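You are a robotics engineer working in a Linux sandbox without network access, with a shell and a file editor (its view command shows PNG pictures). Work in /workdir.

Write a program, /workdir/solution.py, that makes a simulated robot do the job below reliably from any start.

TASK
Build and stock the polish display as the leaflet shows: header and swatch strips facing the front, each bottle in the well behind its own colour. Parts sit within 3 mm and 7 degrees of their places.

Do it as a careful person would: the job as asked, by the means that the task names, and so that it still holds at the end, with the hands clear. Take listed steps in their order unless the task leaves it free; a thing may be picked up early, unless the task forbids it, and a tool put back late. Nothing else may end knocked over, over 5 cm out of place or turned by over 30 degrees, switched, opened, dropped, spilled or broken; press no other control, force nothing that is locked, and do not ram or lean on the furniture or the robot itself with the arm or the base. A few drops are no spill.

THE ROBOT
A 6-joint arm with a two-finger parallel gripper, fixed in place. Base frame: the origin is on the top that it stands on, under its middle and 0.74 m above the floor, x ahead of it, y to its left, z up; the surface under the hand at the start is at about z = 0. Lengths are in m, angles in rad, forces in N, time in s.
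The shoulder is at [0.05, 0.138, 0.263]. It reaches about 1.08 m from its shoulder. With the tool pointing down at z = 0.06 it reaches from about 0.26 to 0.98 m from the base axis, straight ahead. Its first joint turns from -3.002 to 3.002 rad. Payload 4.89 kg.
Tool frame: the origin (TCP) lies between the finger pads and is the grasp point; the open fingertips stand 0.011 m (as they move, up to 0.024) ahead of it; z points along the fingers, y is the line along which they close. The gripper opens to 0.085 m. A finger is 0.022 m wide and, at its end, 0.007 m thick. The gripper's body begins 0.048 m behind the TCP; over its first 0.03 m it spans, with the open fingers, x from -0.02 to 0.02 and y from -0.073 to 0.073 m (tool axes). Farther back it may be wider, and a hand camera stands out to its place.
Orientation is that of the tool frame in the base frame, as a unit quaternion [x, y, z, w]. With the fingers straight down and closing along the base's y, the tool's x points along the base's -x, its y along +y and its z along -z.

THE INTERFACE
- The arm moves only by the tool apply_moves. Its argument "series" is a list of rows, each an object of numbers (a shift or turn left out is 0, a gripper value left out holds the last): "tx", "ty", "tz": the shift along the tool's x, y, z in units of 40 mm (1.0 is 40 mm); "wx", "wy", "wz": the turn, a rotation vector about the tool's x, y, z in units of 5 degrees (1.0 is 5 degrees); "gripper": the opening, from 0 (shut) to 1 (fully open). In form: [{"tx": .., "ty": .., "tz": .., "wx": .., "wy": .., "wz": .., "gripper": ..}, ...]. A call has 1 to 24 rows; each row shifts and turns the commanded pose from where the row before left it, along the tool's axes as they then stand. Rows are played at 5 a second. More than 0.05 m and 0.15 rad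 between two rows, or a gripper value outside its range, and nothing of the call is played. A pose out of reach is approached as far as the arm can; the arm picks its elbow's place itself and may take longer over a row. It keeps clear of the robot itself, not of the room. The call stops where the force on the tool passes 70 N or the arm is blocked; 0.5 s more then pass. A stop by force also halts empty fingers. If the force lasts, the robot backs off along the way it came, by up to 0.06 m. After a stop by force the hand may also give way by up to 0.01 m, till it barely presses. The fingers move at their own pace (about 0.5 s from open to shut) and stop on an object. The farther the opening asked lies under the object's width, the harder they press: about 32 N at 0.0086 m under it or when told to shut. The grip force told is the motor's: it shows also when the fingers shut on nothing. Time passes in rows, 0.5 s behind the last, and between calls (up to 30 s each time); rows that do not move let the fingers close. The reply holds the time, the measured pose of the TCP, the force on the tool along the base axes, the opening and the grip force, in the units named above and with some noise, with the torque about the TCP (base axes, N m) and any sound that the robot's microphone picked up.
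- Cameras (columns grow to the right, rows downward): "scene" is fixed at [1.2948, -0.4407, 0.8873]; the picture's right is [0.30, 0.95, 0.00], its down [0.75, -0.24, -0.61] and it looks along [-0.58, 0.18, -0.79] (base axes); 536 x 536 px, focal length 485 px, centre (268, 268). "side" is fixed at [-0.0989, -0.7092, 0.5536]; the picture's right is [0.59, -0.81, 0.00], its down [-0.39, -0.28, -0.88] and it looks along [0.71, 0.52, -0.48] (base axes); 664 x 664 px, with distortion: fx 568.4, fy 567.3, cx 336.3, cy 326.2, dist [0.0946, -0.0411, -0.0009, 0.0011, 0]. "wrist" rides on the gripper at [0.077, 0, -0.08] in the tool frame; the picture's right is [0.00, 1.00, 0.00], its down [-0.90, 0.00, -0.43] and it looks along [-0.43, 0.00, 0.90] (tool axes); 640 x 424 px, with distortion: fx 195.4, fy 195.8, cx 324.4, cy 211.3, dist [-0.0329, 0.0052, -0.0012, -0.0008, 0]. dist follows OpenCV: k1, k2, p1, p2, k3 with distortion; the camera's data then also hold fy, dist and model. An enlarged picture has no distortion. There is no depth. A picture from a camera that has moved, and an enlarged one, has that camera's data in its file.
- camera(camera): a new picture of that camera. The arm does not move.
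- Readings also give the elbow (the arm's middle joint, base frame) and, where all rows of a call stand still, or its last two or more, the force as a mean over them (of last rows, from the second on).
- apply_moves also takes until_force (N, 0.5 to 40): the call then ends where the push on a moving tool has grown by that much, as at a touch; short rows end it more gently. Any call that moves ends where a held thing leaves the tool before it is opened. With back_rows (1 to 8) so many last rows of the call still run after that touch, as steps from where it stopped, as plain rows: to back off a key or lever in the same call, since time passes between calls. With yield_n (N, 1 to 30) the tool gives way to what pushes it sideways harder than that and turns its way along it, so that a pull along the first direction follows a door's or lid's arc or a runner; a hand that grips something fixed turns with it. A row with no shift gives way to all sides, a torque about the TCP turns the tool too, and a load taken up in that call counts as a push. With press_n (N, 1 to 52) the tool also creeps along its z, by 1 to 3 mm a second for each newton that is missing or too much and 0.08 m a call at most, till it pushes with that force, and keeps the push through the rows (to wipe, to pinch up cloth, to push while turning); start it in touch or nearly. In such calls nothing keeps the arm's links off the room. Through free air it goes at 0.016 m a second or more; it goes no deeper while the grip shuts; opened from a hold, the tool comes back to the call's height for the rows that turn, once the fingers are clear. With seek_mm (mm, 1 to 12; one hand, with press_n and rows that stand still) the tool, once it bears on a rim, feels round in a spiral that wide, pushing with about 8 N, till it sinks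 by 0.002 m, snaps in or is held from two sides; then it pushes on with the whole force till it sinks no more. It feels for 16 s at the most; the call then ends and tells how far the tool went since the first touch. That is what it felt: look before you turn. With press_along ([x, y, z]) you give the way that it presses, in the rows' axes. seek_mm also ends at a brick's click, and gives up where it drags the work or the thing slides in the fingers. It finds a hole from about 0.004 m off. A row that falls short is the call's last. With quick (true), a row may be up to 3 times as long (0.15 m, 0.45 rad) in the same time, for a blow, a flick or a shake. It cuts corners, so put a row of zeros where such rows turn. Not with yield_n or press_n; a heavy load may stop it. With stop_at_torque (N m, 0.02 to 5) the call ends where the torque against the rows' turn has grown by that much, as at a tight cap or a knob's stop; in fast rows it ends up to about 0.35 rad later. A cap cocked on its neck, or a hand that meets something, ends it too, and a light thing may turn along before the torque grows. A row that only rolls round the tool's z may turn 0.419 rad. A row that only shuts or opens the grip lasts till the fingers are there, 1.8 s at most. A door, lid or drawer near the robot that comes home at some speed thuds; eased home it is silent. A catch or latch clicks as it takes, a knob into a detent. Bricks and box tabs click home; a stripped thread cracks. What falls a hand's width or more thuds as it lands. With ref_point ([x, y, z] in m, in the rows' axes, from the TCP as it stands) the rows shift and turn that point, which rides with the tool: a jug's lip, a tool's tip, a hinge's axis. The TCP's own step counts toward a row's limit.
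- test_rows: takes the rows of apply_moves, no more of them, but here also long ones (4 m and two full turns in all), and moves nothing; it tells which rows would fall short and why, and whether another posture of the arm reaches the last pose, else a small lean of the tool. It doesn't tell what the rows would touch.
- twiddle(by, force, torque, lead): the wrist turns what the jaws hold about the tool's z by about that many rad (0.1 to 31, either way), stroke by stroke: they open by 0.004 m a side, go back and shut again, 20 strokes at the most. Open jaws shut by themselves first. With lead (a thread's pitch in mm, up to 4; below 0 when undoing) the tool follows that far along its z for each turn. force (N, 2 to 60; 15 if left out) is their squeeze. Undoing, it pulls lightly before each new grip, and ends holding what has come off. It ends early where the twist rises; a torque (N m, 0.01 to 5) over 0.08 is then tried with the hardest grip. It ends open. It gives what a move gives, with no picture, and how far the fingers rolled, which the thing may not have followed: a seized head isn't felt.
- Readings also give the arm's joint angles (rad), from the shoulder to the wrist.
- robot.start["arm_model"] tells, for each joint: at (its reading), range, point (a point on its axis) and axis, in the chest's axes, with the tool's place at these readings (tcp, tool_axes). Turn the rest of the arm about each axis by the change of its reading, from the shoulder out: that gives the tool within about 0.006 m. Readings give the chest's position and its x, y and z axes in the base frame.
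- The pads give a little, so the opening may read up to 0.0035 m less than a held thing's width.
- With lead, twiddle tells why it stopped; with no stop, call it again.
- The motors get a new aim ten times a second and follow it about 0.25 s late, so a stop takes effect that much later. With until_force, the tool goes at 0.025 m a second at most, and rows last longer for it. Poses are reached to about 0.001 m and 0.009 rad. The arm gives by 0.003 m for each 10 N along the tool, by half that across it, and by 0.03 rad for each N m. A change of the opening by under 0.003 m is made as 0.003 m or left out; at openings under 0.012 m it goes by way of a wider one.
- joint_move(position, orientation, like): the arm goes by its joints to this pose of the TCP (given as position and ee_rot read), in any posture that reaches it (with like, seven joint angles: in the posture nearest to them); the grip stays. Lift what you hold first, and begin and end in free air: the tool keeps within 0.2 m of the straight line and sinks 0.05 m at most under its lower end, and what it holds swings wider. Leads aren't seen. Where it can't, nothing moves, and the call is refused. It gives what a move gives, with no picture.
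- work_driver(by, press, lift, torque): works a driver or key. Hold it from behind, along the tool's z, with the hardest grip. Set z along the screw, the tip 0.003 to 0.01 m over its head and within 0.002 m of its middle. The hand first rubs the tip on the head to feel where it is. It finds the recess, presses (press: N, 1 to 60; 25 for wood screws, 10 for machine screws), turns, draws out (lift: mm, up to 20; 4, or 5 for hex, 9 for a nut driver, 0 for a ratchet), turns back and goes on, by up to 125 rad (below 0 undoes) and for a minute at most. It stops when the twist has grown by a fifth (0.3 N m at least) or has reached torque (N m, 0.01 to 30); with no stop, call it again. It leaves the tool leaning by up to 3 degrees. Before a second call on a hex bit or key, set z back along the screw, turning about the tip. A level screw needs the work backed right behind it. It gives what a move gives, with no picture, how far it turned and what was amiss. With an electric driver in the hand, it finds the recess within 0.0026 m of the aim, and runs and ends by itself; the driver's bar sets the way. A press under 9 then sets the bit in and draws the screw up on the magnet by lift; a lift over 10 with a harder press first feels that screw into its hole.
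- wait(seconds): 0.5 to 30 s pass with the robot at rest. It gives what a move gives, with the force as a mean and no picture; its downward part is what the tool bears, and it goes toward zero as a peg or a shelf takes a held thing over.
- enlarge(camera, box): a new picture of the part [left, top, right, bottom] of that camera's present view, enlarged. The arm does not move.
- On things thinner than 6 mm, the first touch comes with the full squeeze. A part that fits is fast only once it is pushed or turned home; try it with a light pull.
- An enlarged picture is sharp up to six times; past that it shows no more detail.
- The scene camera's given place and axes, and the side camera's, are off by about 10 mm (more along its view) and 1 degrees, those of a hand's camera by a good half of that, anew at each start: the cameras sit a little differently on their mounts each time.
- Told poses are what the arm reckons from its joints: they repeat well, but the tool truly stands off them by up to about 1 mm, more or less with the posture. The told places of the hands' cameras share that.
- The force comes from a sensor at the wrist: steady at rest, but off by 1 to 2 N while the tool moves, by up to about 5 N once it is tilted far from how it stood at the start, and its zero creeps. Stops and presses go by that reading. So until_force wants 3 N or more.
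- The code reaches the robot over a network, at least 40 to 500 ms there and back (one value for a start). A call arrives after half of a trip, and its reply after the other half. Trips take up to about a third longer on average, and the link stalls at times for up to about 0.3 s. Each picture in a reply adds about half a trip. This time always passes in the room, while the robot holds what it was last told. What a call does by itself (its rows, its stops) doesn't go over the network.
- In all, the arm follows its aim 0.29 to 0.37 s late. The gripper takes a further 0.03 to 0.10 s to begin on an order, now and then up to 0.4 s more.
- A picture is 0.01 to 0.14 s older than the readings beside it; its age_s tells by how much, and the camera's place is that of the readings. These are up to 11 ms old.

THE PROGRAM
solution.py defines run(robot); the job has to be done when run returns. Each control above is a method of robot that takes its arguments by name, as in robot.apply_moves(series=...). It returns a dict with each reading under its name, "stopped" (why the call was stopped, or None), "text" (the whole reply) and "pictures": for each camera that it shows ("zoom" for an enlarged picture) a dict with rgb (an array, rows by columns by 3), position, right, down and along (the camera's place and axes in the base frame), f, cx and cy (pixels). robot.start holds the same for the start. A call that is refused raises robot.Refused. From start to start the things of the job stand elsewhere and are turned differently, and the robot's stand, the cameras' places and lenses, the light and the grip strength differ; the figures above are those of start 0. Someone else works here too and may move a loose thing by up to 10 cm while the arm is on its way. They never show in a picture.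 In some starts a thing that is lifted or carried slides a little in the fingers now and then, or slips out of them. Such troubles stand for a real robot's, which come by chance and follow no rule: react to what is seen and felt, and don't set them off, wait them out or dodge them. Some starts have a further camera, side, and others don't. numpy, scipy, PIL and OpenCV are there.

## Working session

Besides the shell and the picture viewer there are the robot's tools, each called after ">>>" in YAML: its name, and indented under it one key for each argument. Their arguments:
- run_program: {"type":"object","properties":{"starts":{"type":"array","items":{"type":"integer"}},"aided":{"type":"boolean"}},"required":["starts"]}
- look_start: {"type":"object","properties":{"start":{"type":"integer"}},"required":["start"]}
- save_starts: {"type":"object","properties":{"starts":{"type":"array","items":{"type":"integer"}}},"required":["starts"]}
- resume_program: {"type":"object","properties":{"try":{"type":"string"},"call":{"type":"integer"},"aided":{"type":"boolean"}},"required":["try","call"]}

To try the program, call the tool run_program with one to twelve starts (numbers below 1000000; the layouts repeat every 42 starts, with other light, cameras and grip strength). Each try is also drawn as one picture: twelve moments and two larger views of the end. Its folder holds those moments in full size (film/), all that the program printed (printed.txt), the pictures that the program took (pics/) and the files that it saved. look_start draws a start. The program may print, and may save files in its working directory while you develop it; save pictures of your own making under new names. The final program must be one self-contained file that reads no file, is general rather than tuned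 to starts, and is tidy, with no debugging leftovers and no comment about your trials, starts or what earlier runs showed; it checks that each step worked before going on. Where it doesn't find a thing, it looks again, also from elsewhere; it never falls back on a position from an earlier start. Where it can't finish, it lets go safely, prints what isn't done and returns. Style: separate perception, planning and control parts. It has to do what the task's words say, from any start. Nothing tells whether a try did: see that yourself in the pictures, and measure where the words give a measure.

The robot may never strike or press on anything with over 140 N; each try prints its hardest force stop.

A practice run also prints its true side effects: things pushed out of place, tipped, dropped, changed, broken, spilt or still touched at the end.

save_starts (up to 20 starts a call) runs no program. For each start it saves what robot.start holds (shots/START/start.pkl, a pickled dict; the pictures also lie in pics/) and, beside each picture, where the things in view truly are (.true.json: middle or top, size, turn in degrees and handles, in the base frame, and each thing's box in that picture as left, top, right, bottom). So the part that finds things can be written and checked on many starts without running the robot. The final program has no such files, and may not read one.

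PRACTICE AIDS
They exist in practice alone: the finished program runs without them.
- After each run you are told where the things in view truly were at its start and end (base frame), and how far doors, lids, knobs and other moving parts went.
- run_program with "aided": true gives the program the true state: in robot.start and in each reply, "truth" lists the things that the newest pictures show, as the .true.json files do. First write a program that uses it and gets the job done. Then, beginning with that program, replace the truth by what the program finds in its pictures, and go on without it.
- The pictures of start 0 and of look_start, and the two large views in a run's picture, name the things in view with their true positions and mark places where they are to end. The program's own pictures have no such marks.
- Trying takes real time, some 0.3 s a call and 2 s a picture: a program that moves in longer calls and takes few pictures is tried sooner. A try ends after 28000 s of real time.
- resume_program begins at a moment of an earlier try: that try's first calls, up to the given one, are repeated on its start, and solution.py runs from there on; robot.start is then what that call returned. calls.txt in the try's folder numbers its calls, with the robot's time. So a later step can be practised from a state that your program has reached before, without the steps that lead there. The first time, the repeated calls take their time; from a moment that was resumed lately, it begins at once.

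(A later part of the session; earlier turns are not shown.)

View /tmp/m.png

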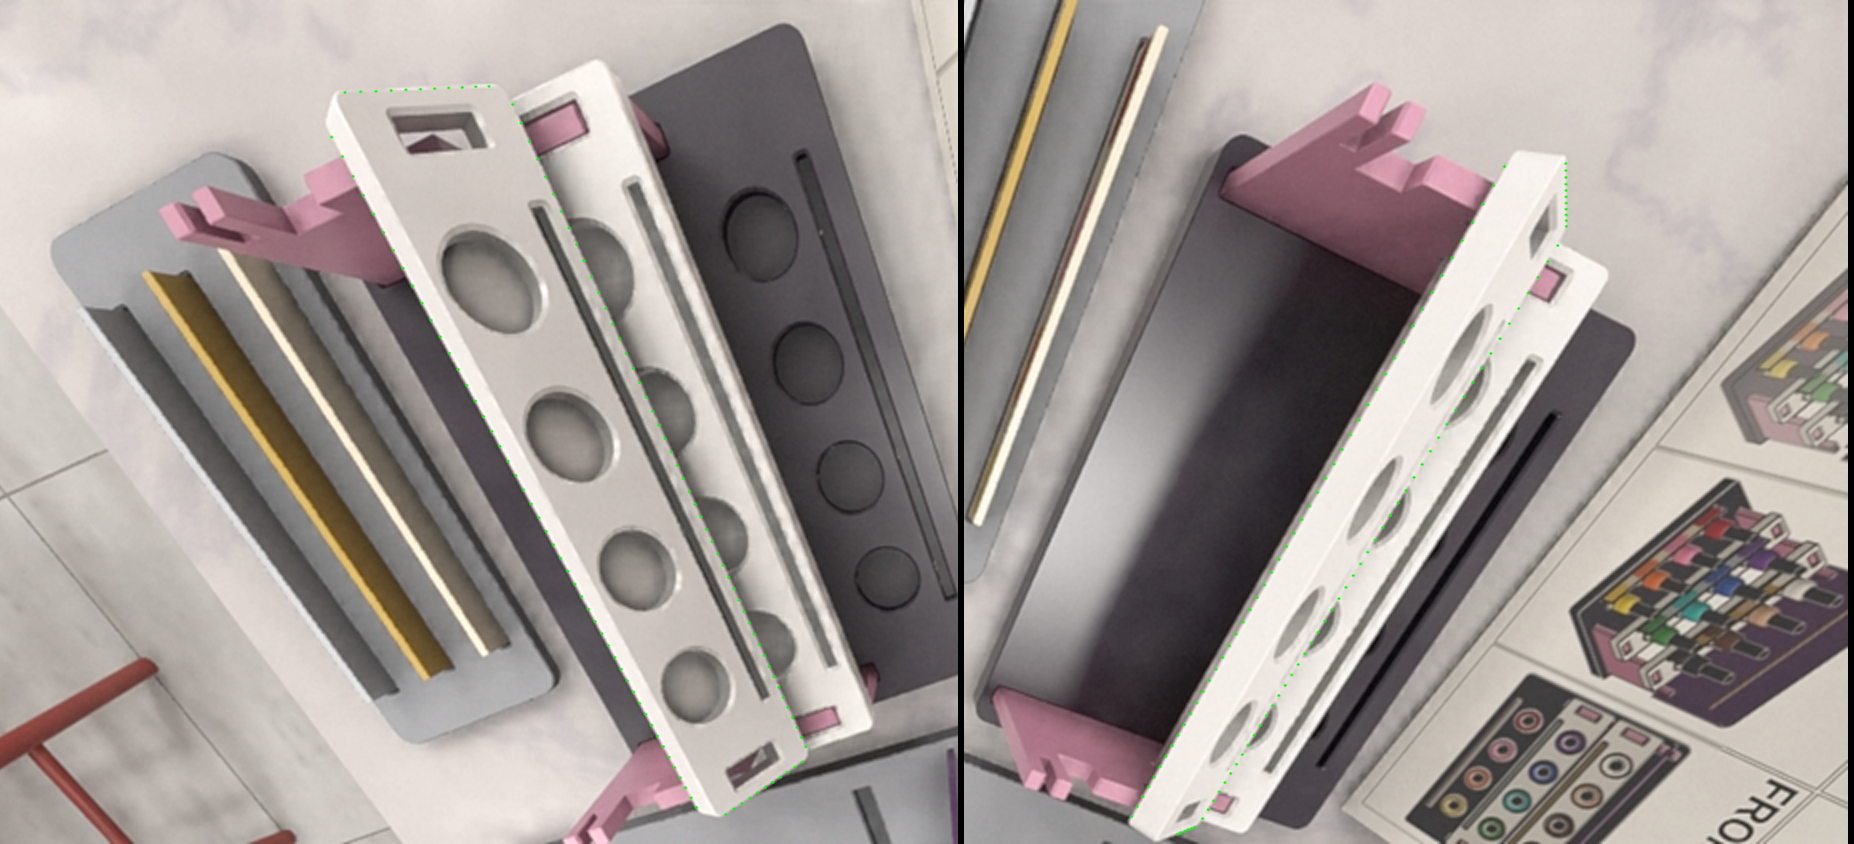

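```bash
cd /workdir; wc -l src/*; cat src/00_head.py src/10_geometry.py src/20_shapes.py
```

```text
   16 src/00_head.py
   93 src/10_geometry.py
  172 src/20_shapes.py
  174 src/30_vision.py
  222 src/40_search.py
  309 src/45_world.py
   96 src/50_plan.py
  233 src/55_steps.py
   99 src/60_arm.py
  470 src/70_job.py
 1884 total
"""Builds and stocks the nail polish display.

Perception finds the parts by laying edge models over the camera pictures,
planning chooses grasps and routes, control moves the arm, and the job at the
end ties these together and checks each step.
"""
from contextlib import suppress
from functools import lru_cache
from itertools import islice, product

import cv2
import numpy as np
from numpy.linalg import inv
from scipy.optimize import linear_sum_assignment
from scipy.spatial.transform import Rotation

# ----------------------------------------------------------------------------
# Geometry: poses are 4 x 4 matrices, lengths in m, angles in degrees
# ----------------------------------------------------------------------------
X, Y, Z = np.eye(3)


def pose(xyz=(0, 0, 0), yaw=0.0, pitch=0.0, roll=0.0):
    T = np.eye(4)
    T[:3, :3] = Rotation.from_euler("ZYX", [yaw, pitch, roll], degrees=True).as_matrix()
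    T[:3, 3] = xyz
    return T


def frame(R, origin):
    T = np.eye(4)
    T[:3, :3] = R
    T[:3, 3] = origin
    return T


def twist(v):
    """Pose from a shift and a rotation vector (rad)."""
    return frame(cv2.Rodrigues(np.array(v[3:6], float))[0], v[:3])


def apply(T, points):
    return np.asarray(points, float) @ T[:3, :3].T + T[:3, 3]


def shifted(T, by):
    return frame(T[:3, :3], T[:3, 3] + by)


def raised(T, by):
    return shifted(T, Z * by)


def rotvec(R):
    return Rotation.from_matrix(R).as_rotvec()


def yaw_of(T):
    return np.degrees(np.arctan2(T[1, 0], T[0, 0]))


def lean_of(T):
    return np.degrees(np.arccos(np.clip(T[2, 2], -1, 1)))


def wrap(angle):
    return (angle + 180.0) % 360.0 - 180.0


def unit(v):
    return v / np.maximum(np.linalg.norm(v, axis=-1, keepdims=True), 1e-12)


def apart(A, B):
    """Distance and angle between two poses."""
    return (np.linalg.norm(A[:3, 3] - B[:3, 3]),
            np.degrees(np.linalg.norm(rotvec(A[:3, :3].T @ B[:3, :3]))))


def box(x, y, z):
    """Box as its two corners, from its three ranges in mm."""
    return np.array([x, y, z], float).T / 1000


def corners(b):
    return np.array([[b[i, 0], b[j, 1], b[k, 2]] for i in (0, 1) for j in (0, 1) for k in (0, 1)])


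def rays_hit(eye, points, boxes):
    """Which of the segments from eye to the points pass through one of the boxes."""
    d = points - eye
    d = np.where(np.abs(d) < 1e-9, 1e-9, d)[:, None]
    a, b = (boxes[:, 0] - eye) / d, (boxes[:, 1] - eye) / d
    near, far = np.minimum(a, b).max(2), np.maximum(a, b).min(2)
    return ((near < far) & (near < 1) & (far > 0)).any(1)


def skin(boxes, step=0.007):
    """Points spread over the faces of boxes."""
    points = []
    for low, high in boxes:
        mesh = np.stack(np.meshgrid(*(np.linspace(a, b, 2 + int((b - a) / step)) for a, b in zip(low, high))), -1)
        points.append(mesh[((mesh == low) | (mesh == high)).any(-1)])
    return np.vstack(points)


def distance_to(points, T, boxes):
    beyond = np.abs(apply(inv(T), points)[:, None] - boxes.mean(1)) - (boxes[:, 1] - boxes[:, 0]) / 2
    return (np.linalg.norm(np.maximum(beyond, 0), axis=2) + np.minimum(beyond.max(2), 0)).min(1)

# ----------------------------------------------------------------------------
# Models of the parts, written in mm. A part's origin is the middle of its foot
# and its front faces -y. An edge sample is a row of: point, tangent, the
# normals of the two faces that meet there, and whether their crease shows.
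# ----------------------------------------------------------------------------
def outline(points, step=5.0, trim=1.5):
    """Points and outward normals along an anticlockwise polygon."""
    samples = []
    for a, b in zip(np.array(points, float), np.roll(points, -1, 0)):
        length, along = np.linalg.norm(b - a), unit(b - a)
        end = min(trim, 0.35 * length)
        for s in np.linspace(end, length - end, max(3, round(length / step))):
            samples.append([*(a + s * along), along[1], -along[0]])
    return np.array(samples)


def oblong(x, y, width, depth, **spacing):
    return outline([(x + i * width / 2, y + j * depth / 2)
                    for i, j in ((-1, -1), (1, -1), (1, 1), (-1, 1))], **spacing)


def ring(x, y, radius, count=20):
    angle = np.arange(count) * 2 * np.pi / count
    return np.c_[x + radius * np.cos(angle), y + radius * np.sin(angle), np.cos(angle), np.sin(angle)]


def sweep(path, profile, creases):
    """Edges left by drawing a profile of (offset, height) points along a path."""
    path, profile = np.array(path), np.array(profile, float)
    out = np.c_[path[:, 2:], np.zeros(len(path))]
    normals = [-d[1] * out + d[0] * Z for d in unit(np.diff(profile, axis=0))]
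    return np.vstack([
        np.c_[(np.c_[path[:, :2], np.full(len(path), height)] + offset * out) / 1000,
              np.cross(Z, out), a, b, np.full(len(path), crease)]
        for (offset, height), a, b, crease in zip(profile[1:-1], normals, normals[1:], creases)])


def slab(path, low, high, bevel, crease=0):
    profile = [(-9, high), (-bevel, high), (0, high - bevel), (0, low + bevel), (-bevel, low), (-9, low)]
    return sweep(path, profile, (crease, 0, 0, crease))


def hollow(path, top, chamfer=1.8):
    profile = [(-9, top), (-chamfer, top), (0, top - chamfer), (0, top - 9)]
    return sweep(path * [1, 1, -1, -1], profile, (1, 1))


def moved_edges(T, edges):
    turned = [edges[:, k:k + 3] @ T[:3, :3].T for k in (3, 6, 9)]
    return np.hstack([apply(T, edges[:, :3]), *turned, edges[:, 12:]])


def plate(points, thickness, bevel, step=4.0):
    """Edges of an upright plate whose face is a polygon in x and z."""
    edges = [slab(outline(points, step), -thickness / 2, thickness / 2, bevel, crease=1)]
    points = np.array(points, float)
    for before, at, after in zip(np.roll(points, 1, 0), points, np.roll(points, -1, 0)):
        a, b = unit(at - before), unit(after - at)
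        if a[0] * b[1] - a[1] * b[0] > 0.9:
            x, y = (at + (b - a) * bevel / 2) / 1000
            edges += [[[x, y, s * thickness / 1000, *Z, a[1], -a[0], 0, b[1], -b[0], 0, 1]]
                      for s in (-0.24, -0.08, 0.08, 0.24)]
    return moved_edges(pose(roll=90), np.vstack(edges))


def printed(path, y):
    """Edges of a patch on an upright face that looks to the front."""
    return moved_edges(pose(roll=90), sweep(path, [(-1, -y), (0, -y), (1, -y)], (1,)))


def flanks(low, high, count, facets=20):
    """Edges down the side of a round thing, between two (radius, height) points."""
    slope, edges = unit(np.subtract(high, low)), []
    for angle, s in product(np.arange(facets) * 2 * np.pi / facets, np.linspace(0, 1, count)):
        out = [np.array([np.cos(a), np.sin(a), 0]) for a in angle + np.array([0, -1, 1]) * np.pi / facets]
        radius, height = np.add(low, s * np.subtract(high, low)) / 1000
        edges.append([*(radius * out[0] + height * Z), *(slope[0] * out[0] + slope[1] * Z),
                      *(slope[1] * out[1] - slope[0] * Z), *(slope[1] * out[2] - slope[0] * Z), 0])
    return np.array(edges)


class Shape:
    """Edges to look for, boxes that stand for the solid, and spots that show its paint."""

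    def __init__(self, edges, boxes, paint=None, spots=((0,), (0,), (0,))):
        self.edges, self.boxes = np.vstack(edges), np.array(boxes)
        self.paint, self.spots = paint, np.array(list(product(*spots))) / 1000
        self.bounds = np.array([self.boxes[:, 0].min(0), self.boxes[:, 1].max(0)])
        inset = np.minimum(0.0025, (self.boxes[:, 1] - self.boxes[:, 0]) / 4)
        self.cores = self.boxes + np.stack([inset, -inset], 1)


WELLS_X = (-72, -24, 24, 72)
SIDES_X = (-112, 112)

BASE = Shape(
    [slab(oblong(0, 0, 256, 200, trim=9), 0, 20, 1.0, crease=1), hollow(oblong(0, -85, 181, 4.85), 20),
     *(hollow(oblong(x, 28, 9.3, 131), 20) for x in SIDES_X),
     *(hollow(ring(x, -59, 14.7), 20) for x in WELLS_X)],
    [box((-128, 128), (-100, 100), (0, 20))], "dark", ((-105, 0, 105), (-80, 0, 80), (18,)))

TIER = Shape(
    [slab(oblong(0, 0, 246, 53, trim=5), 0, 14, 0.8), hollow(oblong(0, -19, 181, 4.8), 14),
     *(hollow(oblong(x, 0, 9.6, 25.2), 14) for x in SIDES_X),
     *(hollow(ring(x, 7, 14.7), 14) for x in WELLS_X)],
    [box((-123, 123), (-26.5, 26.5), (0, 14))], "white", ((-96, -48, 0, 48, 96), (-8, 14), (12,)))

SIDE = Shape(
    [plate([(-65, 0), (65, 0), (65, 114), (58.4, 114), (58.4, 94), (53.6, 94), (53.6, 114), (47, 114),
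            (47, 84), (30, 84), (30, 96), (6, 96), (6, 84), (-10, 84), (-10, 49.2), (-26, 49.2),
            (-26, 61.2), (-50, 61.2), (-50, 49.2), (-65, 49.2)], 8, 0.6)],
    [box(x, (-4, 4), (0, top)) for x, top in (((-65, 65), 49.2), ((-50, -26), 61.2), ((-10, 65), 84),
                                               ((6, 30), 96), ((47, 65), 114))],
    "pink", ((-52, -18, 18, 52), (0,), (25, 42)))

HEADER = Shape(
    [plate([(-107, 0), (107, 0), (107, 14), (125, 14), (125, 108), (123.1, 115), (118, 120.1), (111, 122),
            (-111, 122), (-118, 120.1), (-123.1, 115), (-125, 108), (-125, 14), (-107, 14)], 4, 0.5)],
    [box((-107, 107), (-2, 2), (0, 122)), box((-125, 125), (-2, 2), (14, 118))],
    "purple", ((-105, -35, 35, 105), (0,), (40, 70, 112)))

STRIP = Shape(
    [plate([(-90, 0), (90, 0), (90, 25), (-90, 25)], 4, 0.5),
     *(printed(oblong(x, 16, 32, 13, trim=5), -2) for x in WELLS_X)],
    [box((-90, 90), (-2, 2), (0, 25))])

# A strip of which it is not known which way round it is, with its length upright. Its ends are sampled densely.
PLANK = Shape(
    [moved_edges(pose(roll=90), slab(path, -2, 2, 0.5, crease=1))
     for path in (oblong(0, 90, 25, 180, step=14), [s for s in oblong(0, 90, 25, 180, step=2.5) if s[3]])],
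    [box((-12.5, 12.5), (-2, 2), (0, 180))])
STRIP_IN_PLANK = [pose(Z * 0.09, yaw, pitch) @ pose(Z * -0.0125) for yaw in (0, 180) for pitch in (-90, 90)]

BOTTLE = Shape(
    [sweep(ring(0, 0, 0), [(0, 76), (6.7, 76), (7.6, 75), (8.5, 41), (0, 41)], (0, 0, 1)),
     sweep(ring(0, 0, 0), [(8, 40.5), (11.5, 36.5), (13.5, 30), (13.5, 1), (0, 1)], (0, 0, 0)),
     flanks((8.45, 44), (7.65, 73), 9), flanks((13.5, 6), (13.5, 28), 6)],
    [box((-13.5, 13.5), (-13.5, 13.5), (0, 38)), box((-8.5, 8.5), (-8.5, 8.5), (38, 76))],
    "dark", ((0,), (0,), (44, 52, 60, 68)))

LEAFLET = Shape(
    [plate([(-210, 0), (210, 0), (210, 297), (-210, 297)], 2, 0.1, 20),
     *(plate([(x, z), (x + 100, z), (x + 100, z + 130), (x, z + 130)], 0.4, 0.1, 20)
       for x, z in product((-200, -100, 0, 100), (8, 138)))],
    [box((-215, 215), (0, 20), (0, 302))], "white", ((-195, -100, 0, 100, 195), (0,), (16, 138, 262)))
LEAFLET_STAND = np.array([box((-215, 215), (0, 130), (0, 302))])

FULL_GAP = 0.085


def finger_tip(gap):
    """How far the fingertips stand ahead of the TCP at this opening."""
    return np.sqrt(0.05715 ** 2 - max(0.0, gap / 2 - 0.0054) ** 2) - 0.0324


def hand_boxes(gap):
    """The gripper in the tool frame; the last box is its camera."""
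    tip, pad = finger_tip(gap) * 1000, gap * 500
    flare = np.interp((0.36, 0.62, 0.88, 1), (0, 1), (pad + 31, 62 + pad / 4))
    bands = ((0, 7, 11, pad, pad + 7.5), (7, 15, 11, pad, pad + 11), (15, 38, 11, pad, pad + 14),
             (38, 52, 20, pad, pad + 31), (52, 62, 20, pad, flare[0]), (62, 72, 20, min(pad, 20), flare[1]),
             (72, 82, 20, min(pad, 8), flare[2]), (82, 112, 20, min(pad, 8), flare[3]))
    fingers = [box((-half, half), sorted((s * inner, s * outer)), (tip - back, tip - front))
               for s in (-1, 1) for front, back, half, inner, outer in bands]
    return np.array([*fingers, box((-38, 38), (-44, 44), (-240, -63)),
                     box((-56, -38), (-20, 20), (-132, -84)), box((38, 105), (-16, 16), (-124, -76))])


@lru_cache(maxsize=32)
def hand_skin(gap, step=0.007):
    return skin(hand_boxes(gap), step)
```

```bash
cd /workdir; cat src/30_vision.py src/40_search.py
```

```text
# ----------------------------------------------------------------------------
# Perception: pictures, and fitting a model to their edges
# ----------------------------------------------------------------------------
PAINTS = {
    "dark": lambda r, g, b: np.maximum(np.maximum(r, g), b) < 0.45,
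    "white": lambda r, g, b: (g > 0.5) & (np.abs(r - g) < 0.12) & (np.abs(b - g) < 0.15),
    "pink": lambda r, g, b: (r > 1.1 * g) & (b > 1.02 * g) & (r > b) & (r > 0.25),
    "purple": lambda r, g, b: (b > 1.2 * g) & (r > 1.1 * g) & (b > 0.95 * r),
}


def picture_pose(picture):
    U, _, V = np.linalg.svd(np.array([picture[k] for k in ("right", "down", "along")], float).T)
    return frame(U @ V, picture["position"])


class Camera:
    """A camera's lens, and how far its true place lies from the told one."""

    def __init__(self, name, picture):
        self.name, self.told = name, picture_pose(picture)
        self.f, self.centre = picture["f"], np.array([picture["cx"], picture["cy"]])
        self.size = np.array(picture["rgb"].shape[1::-1])
        self.radial = list(picture.get("dist", (0, 0)))[:2]
        self.error, self.slack = np.eye(4), 0.0003 if name == "wrist" else 0.0004
        pixels = picture["rgb"][::4, ::4].reshape(-1, 3).astype(float)
        pale = np.median(pixels[pixels.min(1) >= np.percentile(pixels.min(1), 60)], 0)
        self.cast = (pale / pale.mean()).astype(np.float32)

    def window(self, told, points):
        """The part of the whole picture that holds the points, or None."""
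        q = apply(inv(told @ self.error), points)
        q = np.clip(q[:, :2] / np.maximum(q[:, 2:], 0.01), -2, 2)
        r2 = (q ** 2).sum(1, keepdims=True)
        uv = q * (1 + self.radial[0] * r2 + self.radial[1] * r2 ** 2) * self.f + self.centre
        low, high = np.clip(uv.min(0), 0, self.size), np.clip(uv.max(0), 0, self.size)
        if (high - low).min() < 4:
            return None
        half = np.maximum((high - low) / 2, self.size / 12)
        middle = np.clip((low + high) / 2, half, self.size - half)
        return [int(v) for v in (*(middle - half), *(middle + half))]


class View:
    """An undistorted picture, with the solids that were in its way as (pose, boxes)."""

    def __init__(self, camera, picture, blockers=()):
        self.camera, self.told, self.blockers = camera, picture_pose(picture), list(blockers)
        self.f, self.centre = picture["f"], np.array([picture["cx"], picture["cy"]]) - 0.5
        self.rgb = picture["rgb"]  # dev
        self.size = np.array(picture["rgb"].shape[1::-1])
        self.image = cv2.GaussianBlur(picture["rgb"].astype(np.float32) / 255 / camera.cast, (0, 0), 0.7)

    @property
    def pose(self):
        return self.told @ self.camera.error

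    def project(self, points):
        q = apply(inv(self.pose), points)
        return q[..., :2] / np.maximum(q[..., 2:], 1e-3) * self.f + self.centre

    def shows(self, points, blockers=()):
        """Which points lie in the picture with nothing in front of them."""
        uv = self.project(points)
        free = ((uv > 4) & (uv < self.size - 5)).all(1)
        for T, boxes in (*self.blockers, *blockers):
            back = inv(T)
            free[free] = ~rays_hit(apply(back, self.pose[:3, 3]), apply(back, points[free]), boxes)
        return free

    def sample(self, uv):
        uv = uv.astype(np.float32)
        return cv2.remap(self.image, uv[..., 0], uv[..., 1], cv2.INTER_LINEAR, borderMode=cv2.BORDER_REPLICATE)

    @lru_cache(maxsize=6)
    def paint_mask(self, paint):
        return PAINTS[paint](*np.moveaxis(self.image, 2, 0)).ravel()

    @lru_cache(maxsize=6)
    def edge_map(self):
        """For eight directions, how clearly an edge runs that way through each pixel."""
        gx, gy = (cv2.Sobel(self.image, cv2.CV_32F, *order) / 8 for order in ((1, 0), (0, 1)))
        a, b = (cv2.GaussianBlur(m.sum(2), (0, 0), 1.0) for m in (gy * gy - gx * gx, -2 * gx * gy))
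        power = np.hypot(a, b) / (self.image.mean(2) + 0.05)
        strength = power / (power + max(0.0003, 8 * np.median(power)))
        angle = np.arctan2(b, a)[..., None] - np.arange(8, dtype=np.float32) * np.float32(np.pi / 4)
        return (255 * strength[..., None] * np.exp(3 * (np.cos(angle) - 1))).astype(np.uint8)

    @lru_cache(maxsize=12)
    def edge_field(self, radius):
        """The edge map spread over a radius (px); clutter that runs all ways counts for less."""
        wide = cv2.dilate(self.edge_map(), np.ones((2 * radius - 1,) * 2, np.uint8))
        wide = cv2.blur(wide, (radius // 2 * 2 + 1,) * 2).astype(np.int16)
        return ((wide - wide.sum(2, keepdims=True, dtype=np.int16) // 12) // 2).astype(np.int8)

    def steps_across(self, uv, normal, reach):
        """Offsets (px) and strengths (0 to 1) of the clearest steps of colour along each normal."""
        stride = max(0.5, reach / 24)
        s = np.arange(-reach - 2 * stride, reach + 2.01 * stride, stride)
        line = uv[:, None] + s[None, :, None] * normal[:, None]
        along = normal[:, None, ::-1] * [1, -1]
        colours = np.mean([self.sample(line + k * along) for k in (-2, -1, 0, 1, 2)], 0)
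        slope = np.linalg.norm(colours[:, 2:] - colours[:, :-2], axis=2) / (4 * stride) ** 0.5
        slope /= np.sqrt(colours[:, 1:-1].mean(2) + 0.05) * 2 ** 0.5
        left, middle, right = slope[:, :-2], slope[:, 1:-1], slope[:, 2:]
        peak = middle * ((middle >= left) & (middle > right))
        offset = s[2:-2] + stride * np.clip(0.5 * (left - right) / np.minimum(left - 2 * middle + right, -1e-9), -1, 1)
        best = np.argsort(-peak, 1)[:, :4]
        peak = np.maximum(np.take_along_axis(peak, best, 1) - 0.012, 0)
        return np.take_along_axis(offset, best, 1), peak / (peak + 0.02)


def edges_facing(eye, edges):
    """Which edges show from the eye (or eyes), as an outline or as a crease."""
    a, b = (eye @ edges[:, k:k + 3].T - (edges[:, :3] * edges[:, k:k + 3]).sum(1) for k in (6, 9))
    return (np.maximum(a, b) > 0) & ((np.minimum(a, b) <= 0) | (edges[:, 12] > 0))


def visible(view, shape, T, blockers):
    """Which of a shape's edges the view shows."""
    shown = edges_facing(apply(inv(T), view.pose[:3, 3]), shape.edges)
    shown[shown] = view.shows(apply(T, shape.edges[shown, :3]), [(T, shape.cores), *blockers])
    return shown


def edge_matches(view, edges, T, reach):
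    """For each edge: how it moves with part and camera, where steps lie across it, how clear and how sure."""
    to_camera = inv(view.pose) @ T
    points, tangents = apply(to_camera, edges[:, :3]), edges[:, 3:6] @ to_camera[:3, :3].T
    across = unit(np.cross(points, tangents))
    pixel = points[:, 2] / view.f * np.linalg.norm(across[:, :2], axis=1)
    offsets, strengths = view.steps_across(view.project(apply(T, edges[:, :3])), unit(across[:, :2]),
                                           max(2.0, reach / np.median(pixel)))
    in_part = across @ to_camera[:3, :3]
    motion = np.c_[in_part, np.cross(edges[:, :3], in_part), -across, -np.cross(points, across)]
    return motion, offsets * pixel[:, None], strengths, np.hypot(view.camera.slack, 0.6 * pixel)[:, None]


def spread(shift, turn):
    """Doubt about a pose along and about its own axes, from mm and degrees."""
    return np.r_[np.broadcast_to(shift, 3) / 1000, np.radians(np.broadcast_to(turn, 3))]


def as_twist(T):
    return np.r_[T[:3, 3], rotvec(T[:3, :3])]


def fit(views, shape, guess, doubt, blockers=(), reaches=(0.003, 0.0015, 0.001), camera_doubt=None):
    """The pose near the guess that lays the shape on the pictures' edges, and the share of edges met.

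    With camera_doubt the error of the views' camera is adjusted as well.
    """
    T, support = guess, 0.0
    stiffness = np.r_[doubt, np.full(6, 1e-7) if camera_doubt is None else camera_doubt] ** -2.0
    for reach in reaches:
        seen = [(view, shape.edges[visible(view, shape, T, blockers)]) for view in views]
        matches = [edge_matches(view, edges, T, reach) for view, edges in seen if len(edges)]
        if sum(len(m[0]) for m in matches) < 12:
            return guess, 0.0
        motion, offsets, strengths, noise = (np.concatenate(column) for column in zip(*matches))
        camera = views[0].camera
        drift = np.r_[as_twist(inv(guess) @ T), as_twist(camera.error) * (camera_doubt is not None)]
        step = np.zeros(12)
        for blur in reach * np.array([0.5, 0.4, 0.3, 0.2, 0.12, 0.06, 0, 0]):
            miss = offsets - (motion @ step)[:, None]
            near = strengths * np.exp(-0.5 * miss ** 2 / (noise ** 2 + blur ** 2))
            weight = near / (near.sum(1, keepdims=True) + 0.2) / (3 * noise) ** 2
            step = np.linalg.solve(motion.T @ (motion * weight.sum(1, keepdims=True)) + np.diag(stiffness),
                                   motion.T @ (weight * offsets).sum(1) - stiffness * drift)
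        T, support = T @ twist(step[:6]), near.max(1).mean()
        if camera_doubt is not None:
            camera.error = camera.error @ twist(step[6:])
    return T, support

# ----------------------------------------------------------------------------
# Perception: searching many poses for a part
# ----------------------------------------------------------------------------
def batches(count, weight):
    """Slices that cut a long list of poses into portions of a bearable size."""
    size = 200000 // weight
    return [slice(k, k + size) for k in range(0, count, size)]


def in_camera(view, poses, points):
    """Camera-frame poses, and the points' rays and pixel numbers (-1 outside the picture) for each pose."""
    to_camera = (inv(view.pose)[:3] @ poses).astype(np.float32)
    q = to_camera[:, :, :3] @ points.T.astype(np.float32) + to_camera[:, :, 3:]
    depth = np.maximum(q[:, 2], 1e-3)
    rays = q[:, 0] / depth, q[:, 1] / depth
    u, v = ((ray * np.float32(view.f) + np.float32(c + 0.5)).astype(np.int32) for ray, c in zip(rays, view.centre))
    inside = (u > 0) & (u < view.size[0]) & (v > 0) & (v < view.size[1])
    return to_camera, rays, np.where(inside, v * view.size[0] + u, -1)


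def painted(views, shape, poses):
    """The poses at which most of the shape's spots show its paint."""
    right, seen = np.zeros(len(poses)), np.zeros(len(poses))
    for view in views:
        pixels = in_camera(view, poses, shape.spots)[2]
        right += (view.paint_mask(shape.paint)[pixels] & (pixels >= 0)).sum(1)
        seen += (pixels >= 0).sum(1)
    return poses[right > 0.5 * np.maximum(seen, len(shape.spots) / 2)]


def edge_share(views, shape, poses, tolerance, count, blockers=()):
    """For each pose, how well about so many of the shape's edges a view are met within the tolerance."""
    total, seen = np.zeros(len(poses)), np.zeros(len(poses))
    samples = poses[np.linspace(0, len(poses) - 1, 12).astype(int)]
    for view in views:
        chance = sum(visible(view, shape, T, blockers) for T in samples) / len(samples)
        if not chance.any():
            continue
        draw = np.random.default_rng(0).random(len(chance)) ** (1 / np.maximum(chance, 1e-9) ** 2)
        edges = shape.edges[np.argsort(-draw)[:min(count, np.count_nonzero(chance))]].astype(np.float32)
        distance = np.linalg.norm(poses[::1 + len(poses) // 500, :3, 3] - view.pose[:3, 3], axis=1)
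        radius = np.clip(tolerance * view.f / np.percentile(distance, 30), 1, 40)
        field = view.edge_field(round(1.4 ** round(np.log(radius) / np.log(1.4)))).reshape(-1, 8)
        for batch in batches(len(poses), len(edges)):
            to_camera, (u, v), pixels = in_camera(view, poses[batch], edges[:, :3])
            t = to_camera[:, :, :3] @ edges[:, 3:6].T
            angle = np.arctan2(t[:, 1] - v * t[:, 2], t[:, 0] - u * t[:, 2])
            eyes = -np.einsum("nji,nj->ni", to_camera[:, :, :3], to_camera[:, :, 3])
            shown = (pixels >= 0) & edges_facing(eyes, edges)
            total[batch] += (field[pixels, np.rint(angle * (8 / np.pi)).astype(np.int32) & 7] * shown).sum(1) / 100
            seen[batch] += shown.sum(1)
    return total / np.maximum(seen, 0.5 * seen.max() + 1e-9)


def grid(*axes):
    """All poses from lists of x, y, z and of turns (degrees) about x, y, z."""
    values = np.stack(np.meshgrid(*axes, indexing="ij"), -1).reshape(-1, 6)
    poses = np.tile(np.eye(4), (len(values), 1, 1))
    poses[:, :3, :3] = Rotation.from_rotvec(np.radians(values[:, 3:])).as_matrix()
    poses[:, :3, 3] = values[:, :3]
    return poses


def laid_out(T, places):
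    poses = np.tile(T.astype(np.float32), (len(places), 1, 1))
    poses[:, :3, 3] += places
    return poses


def stirred(poses, changes):
    """Each pose shifted, and turned about its own origin, by each change (world axes)."""
    result = np.tile(np.eye(4), (len(poses), len(changes), 1, 1))
    result[..., :3, :3] = changes[:, :3, :3] @ poses[:, None, :3, :3]
    result[..., :3, 3] = changes[:, :3, 3] + poses[:, None, :3, 3]
    return result


def best_apart(poses, scores, cell, count, turns):
    """The best poses, one from each cell of place and, if it matters, of direction."""
    order = np.argsort(-scores)[:40 * count]
    keys = np.c_[poses[order, :3, 3] / cell, poses[order, :3, :2].reshape(-1, 6) * 1.5 * turns]
    first = np.unique(np.rint(keys), axis=0, return_index=True)[1]
    return poses[order[np.sort(first)[:count]]]


def search(views, shape, rests, centre, radius, least, count=1, blockers=(), upset=False, **doubts):
    """Finds about so many things of a shape that lie in one of its rests, with more than the least support.

    An upset thing may also be somewhat raised or tilted. Gives (pose, support) for each, best first.
    """
    size, middle = np.linalg.norm(shape.bounds[1] - shape.bounds[0]), np.r_[shape.bounds.mean(0), 1]
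    step = float(np.clip(size / 30, 0.004, 0.012))
    turn = min(10.0, np.degrees(2 * step / size))
    turns = not (shape is BOTTLE and all(lean_of(T) < 45 for T in rests))
    places = grid(*[np.arange(-radius, radius + step, step)] * 2, 0, 0, 0, 0)[:, :3, 3]
    places = places[np.linalg.norm(places, axis=1) <= radius] + [*centre[:2], 0]
    poses, scores, found = np.zeros((0, 4, 4)), np.zeros(0), []
    for rest in rests:
        laid = (laid_out(pose(yaw=yaw) @ rest, places) for yaw in (np.arange(0, 360, turn) if turns else [0]))
        batch = np.concatenate([painted(views, shape, some) if shape.paint else some for some in laid])
        if len(batch):
            marks = edge_share(views, shape, batch, step, int(np.clip(3e6 / len(batch), 20, 200)), blockers)
            best = np.argsort(-marks)[:40000]
            poses, scores = np.concatenate([poses, batch[best]]), np.r_[scores, marks[best]]

    def best_of(variants, tolerance):
        marks = edge_share(views, shape, variants.reshape(-1, 4, 4), tolerance, 300, blockers)
        marks = marks.reshape(variants.shape[:2])
        return variants[np.arange(len(variants)), marks.argmax(1)], marks.max(1)

    def refined(poses, scores):
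        for keep, fraction in ((120 + 10 * count, 0.6), (35 + 5 * count, 0.35), (11 + 3 * count, 0.18)):
            shifts, angles = np.outer((step, turn), (-fraction, 0, fraction))
            poses = best_apart(poses, scores, 1.5 * step, keep, turns)
            poses, scores = best_of(stirred(poses, grid(shifts, shifts, 0, 0, 0, angles if turns else 0)), shifts[2])
            if upset:
                poses, scores = best_of(stirred(poses, grid(0, 0, shifts, angles, angles, 0)), shifts[2])
        return [fit(views, shape, T, resting_doubt(T, **doubts), blockers)
                for T in best_apart(poses, scores, step, 5 + 2 * count, turns)]

    def outside(T, others):
        return distance_to((others @ middle)[:, :3], T, shape.bounds[None]) > 1.5 * step

    for _ in range(1 if count == 1 else 3):
        before = len(found)
        for T, support in sorted(refined(poses, scores) if len(poses) else [], key=lambda result: -result[1]):
            if support > least and all(outside(other, T[None]) for other, _ in found):
                found.append((T, support))
                free = outside(T, poses)
                poses, scores = poses[free], scores[free]
        if len(found) == before:
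            break
    return sorted(found, key=lambda result: -result[1])


def resting_doubt(T, shift=5.0, lift=2.0, turn=3.0, lean=0.3):
    """Doubt about a thing that rests on something level: large along it, small across it."""
    up = np.abs(T[2, :3]) > 0.75
    return spread(np.where(up, lift, shift), np.where(up, turn, lean))


def trace(views, shape, guess, poses, doubt, blockers):
    """Finds a shape at the guess or, if that fits clearly better, near one of the poses. Gives (pose, support)."""
    scores = edge_share(views, shape, poses, 0.0015, 250, blockers)
    fits = [fit(views, shape, T, doubt, blockers, (0.002, 0.001, 0.001))
            for T in (guess, *best_apart(poses, scores, 0.003, 6, True))]
    return max(fits, key=lambda found: found[1] - 0.004 * np.dot(apart(guess, found[0]), (1000, 0.5)))


def align_camera(views, shape, blockers):
    """Adjusts a fixed camera, which may be off by degrees, so that it sees the shape at the origin."""
    camera = views[0].camera
    camera.error = np.eye(4)
    for span, step in ((3.5, 0.25), (0.4, 0.08)):
        turns = np.arange(-span, span + 1e-6, step)
        changes = grid(0, 0, 0, turns, turns, np.linspace(-1, 1, 7) * min(2.5, 3 * span))
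        place = views[0].pose
        scores = edge_share(views, shape, place @ changes @ inv(place), 0.036 * step, 500, blockers)
        camera.error = camera.error @ inv(changes[scores.argmax()])
    return fit(views, shape, np.eye(4), spread(0.001, 0.0001), blockers,
               (0.008, 0.005, 0.003, 0.002, 0.001, 0.001), spread(12, 1.2))[1]


# ----------------------------------------------------------------------------
# Perception: colours, kept as logarithms so that light adds a constant
# ----------------------------------------------------------------------------
def colour_at(views, T, points, normals, blockers):
    """The middle colour of points (mm) on a part, over the views that face them; NaN if none does."""
    points = apply(T, np.array(points) / 1000)
    normals = np.broadcast_to(normals, points.shape) @ T[:3, :3].T
    samples = []
    for view in views:
        sight = view.pose[:3, 3] - points
        squareness, near = (unit(sight) * normals).sum(1), np.linalg.norm(sight, axis=1) < 0.38
        shown = view.shows(points + 0.003 * normals, blockers) & (squareness > np.where(near, 0.15, 0.25))
        colours = view.sample(view.project(points)[None])[0]
        samples.extend(np.repeat(colours[shown], np.rint(4 * squareness[shown]).astype(int), 0))
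    return np.log(np.median(samples, 0) + 0.06) if samples else np.full(3, np.nan)


def face_colour(views, T, xs, zs, blockers):
    return colour_at(views, T, list(product(xs, [-2], zs)), -Y, blockers)


def swatch_colours(views, T, blockers):
    return np.array([face_colour(views, T, x + np.arange(-10, 11, 5), (14, 16, 18), blockers) for x in WELLS_X])


def strip_colour(views, T, blockers):
    return face_colour(views, T, (-50, -46, -2, 2, 46, 50), (12, 16, 20), blockers)


def lacquer_colour(views, T, blockers):
    out = np.c_[ring(0, 0, 1)[:, :2], np.zeros(20)]
    bands = ((13.5, 25, 0.0), (13.5, 28, 0.0), (13.0, 31.5, 0.3), (12.2, 34, 0.3))
    return colour_at(views, T, np.vstack([out * radius + Z * z for radius, z, _ in bands]),
                     np.vstack([unit(out + Z * up) for _, _, up in bands]), blockers)


def print_contrast(views, shape, T, blockers):
    """How far the print on a strip's or the header's front stands out from its ground; NaN if unseen.

    Of a strip's swatches, all but the faintest count.
    """
    if shape is STRIP:
        marks, ground = swatch_colours(views, T, blockers), strip_colour(views, T, blockers)
    else:
        marks, ground = (face_colour(views, T, range(-100, 101, 10), zs, blockers) for zs in ((79.5, 81.5), (68, 72)))
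    steps = np.linalg.norm(np.atleast_2d(marks) - ground, axis=1)
    steps = np.sort(steps[np.isfinite(steps)])
    return steps[:2].max() if len(steps) else np.nan


def match_colours(these, those):
    """For each of these colours, which of those is the same."""
    def features(colours):
        colours = np.nan_to_num(np.array(colours), nan=np.nanmean(colours))
        light = colours.mean(1, keepdims=True)
        return np.c_[colours - light, 0.8 * (light - light.mean())]

    return linear_sum_assignment(((features(these)[:, None] - features(those)) ** 2).sum(2))[1]
```

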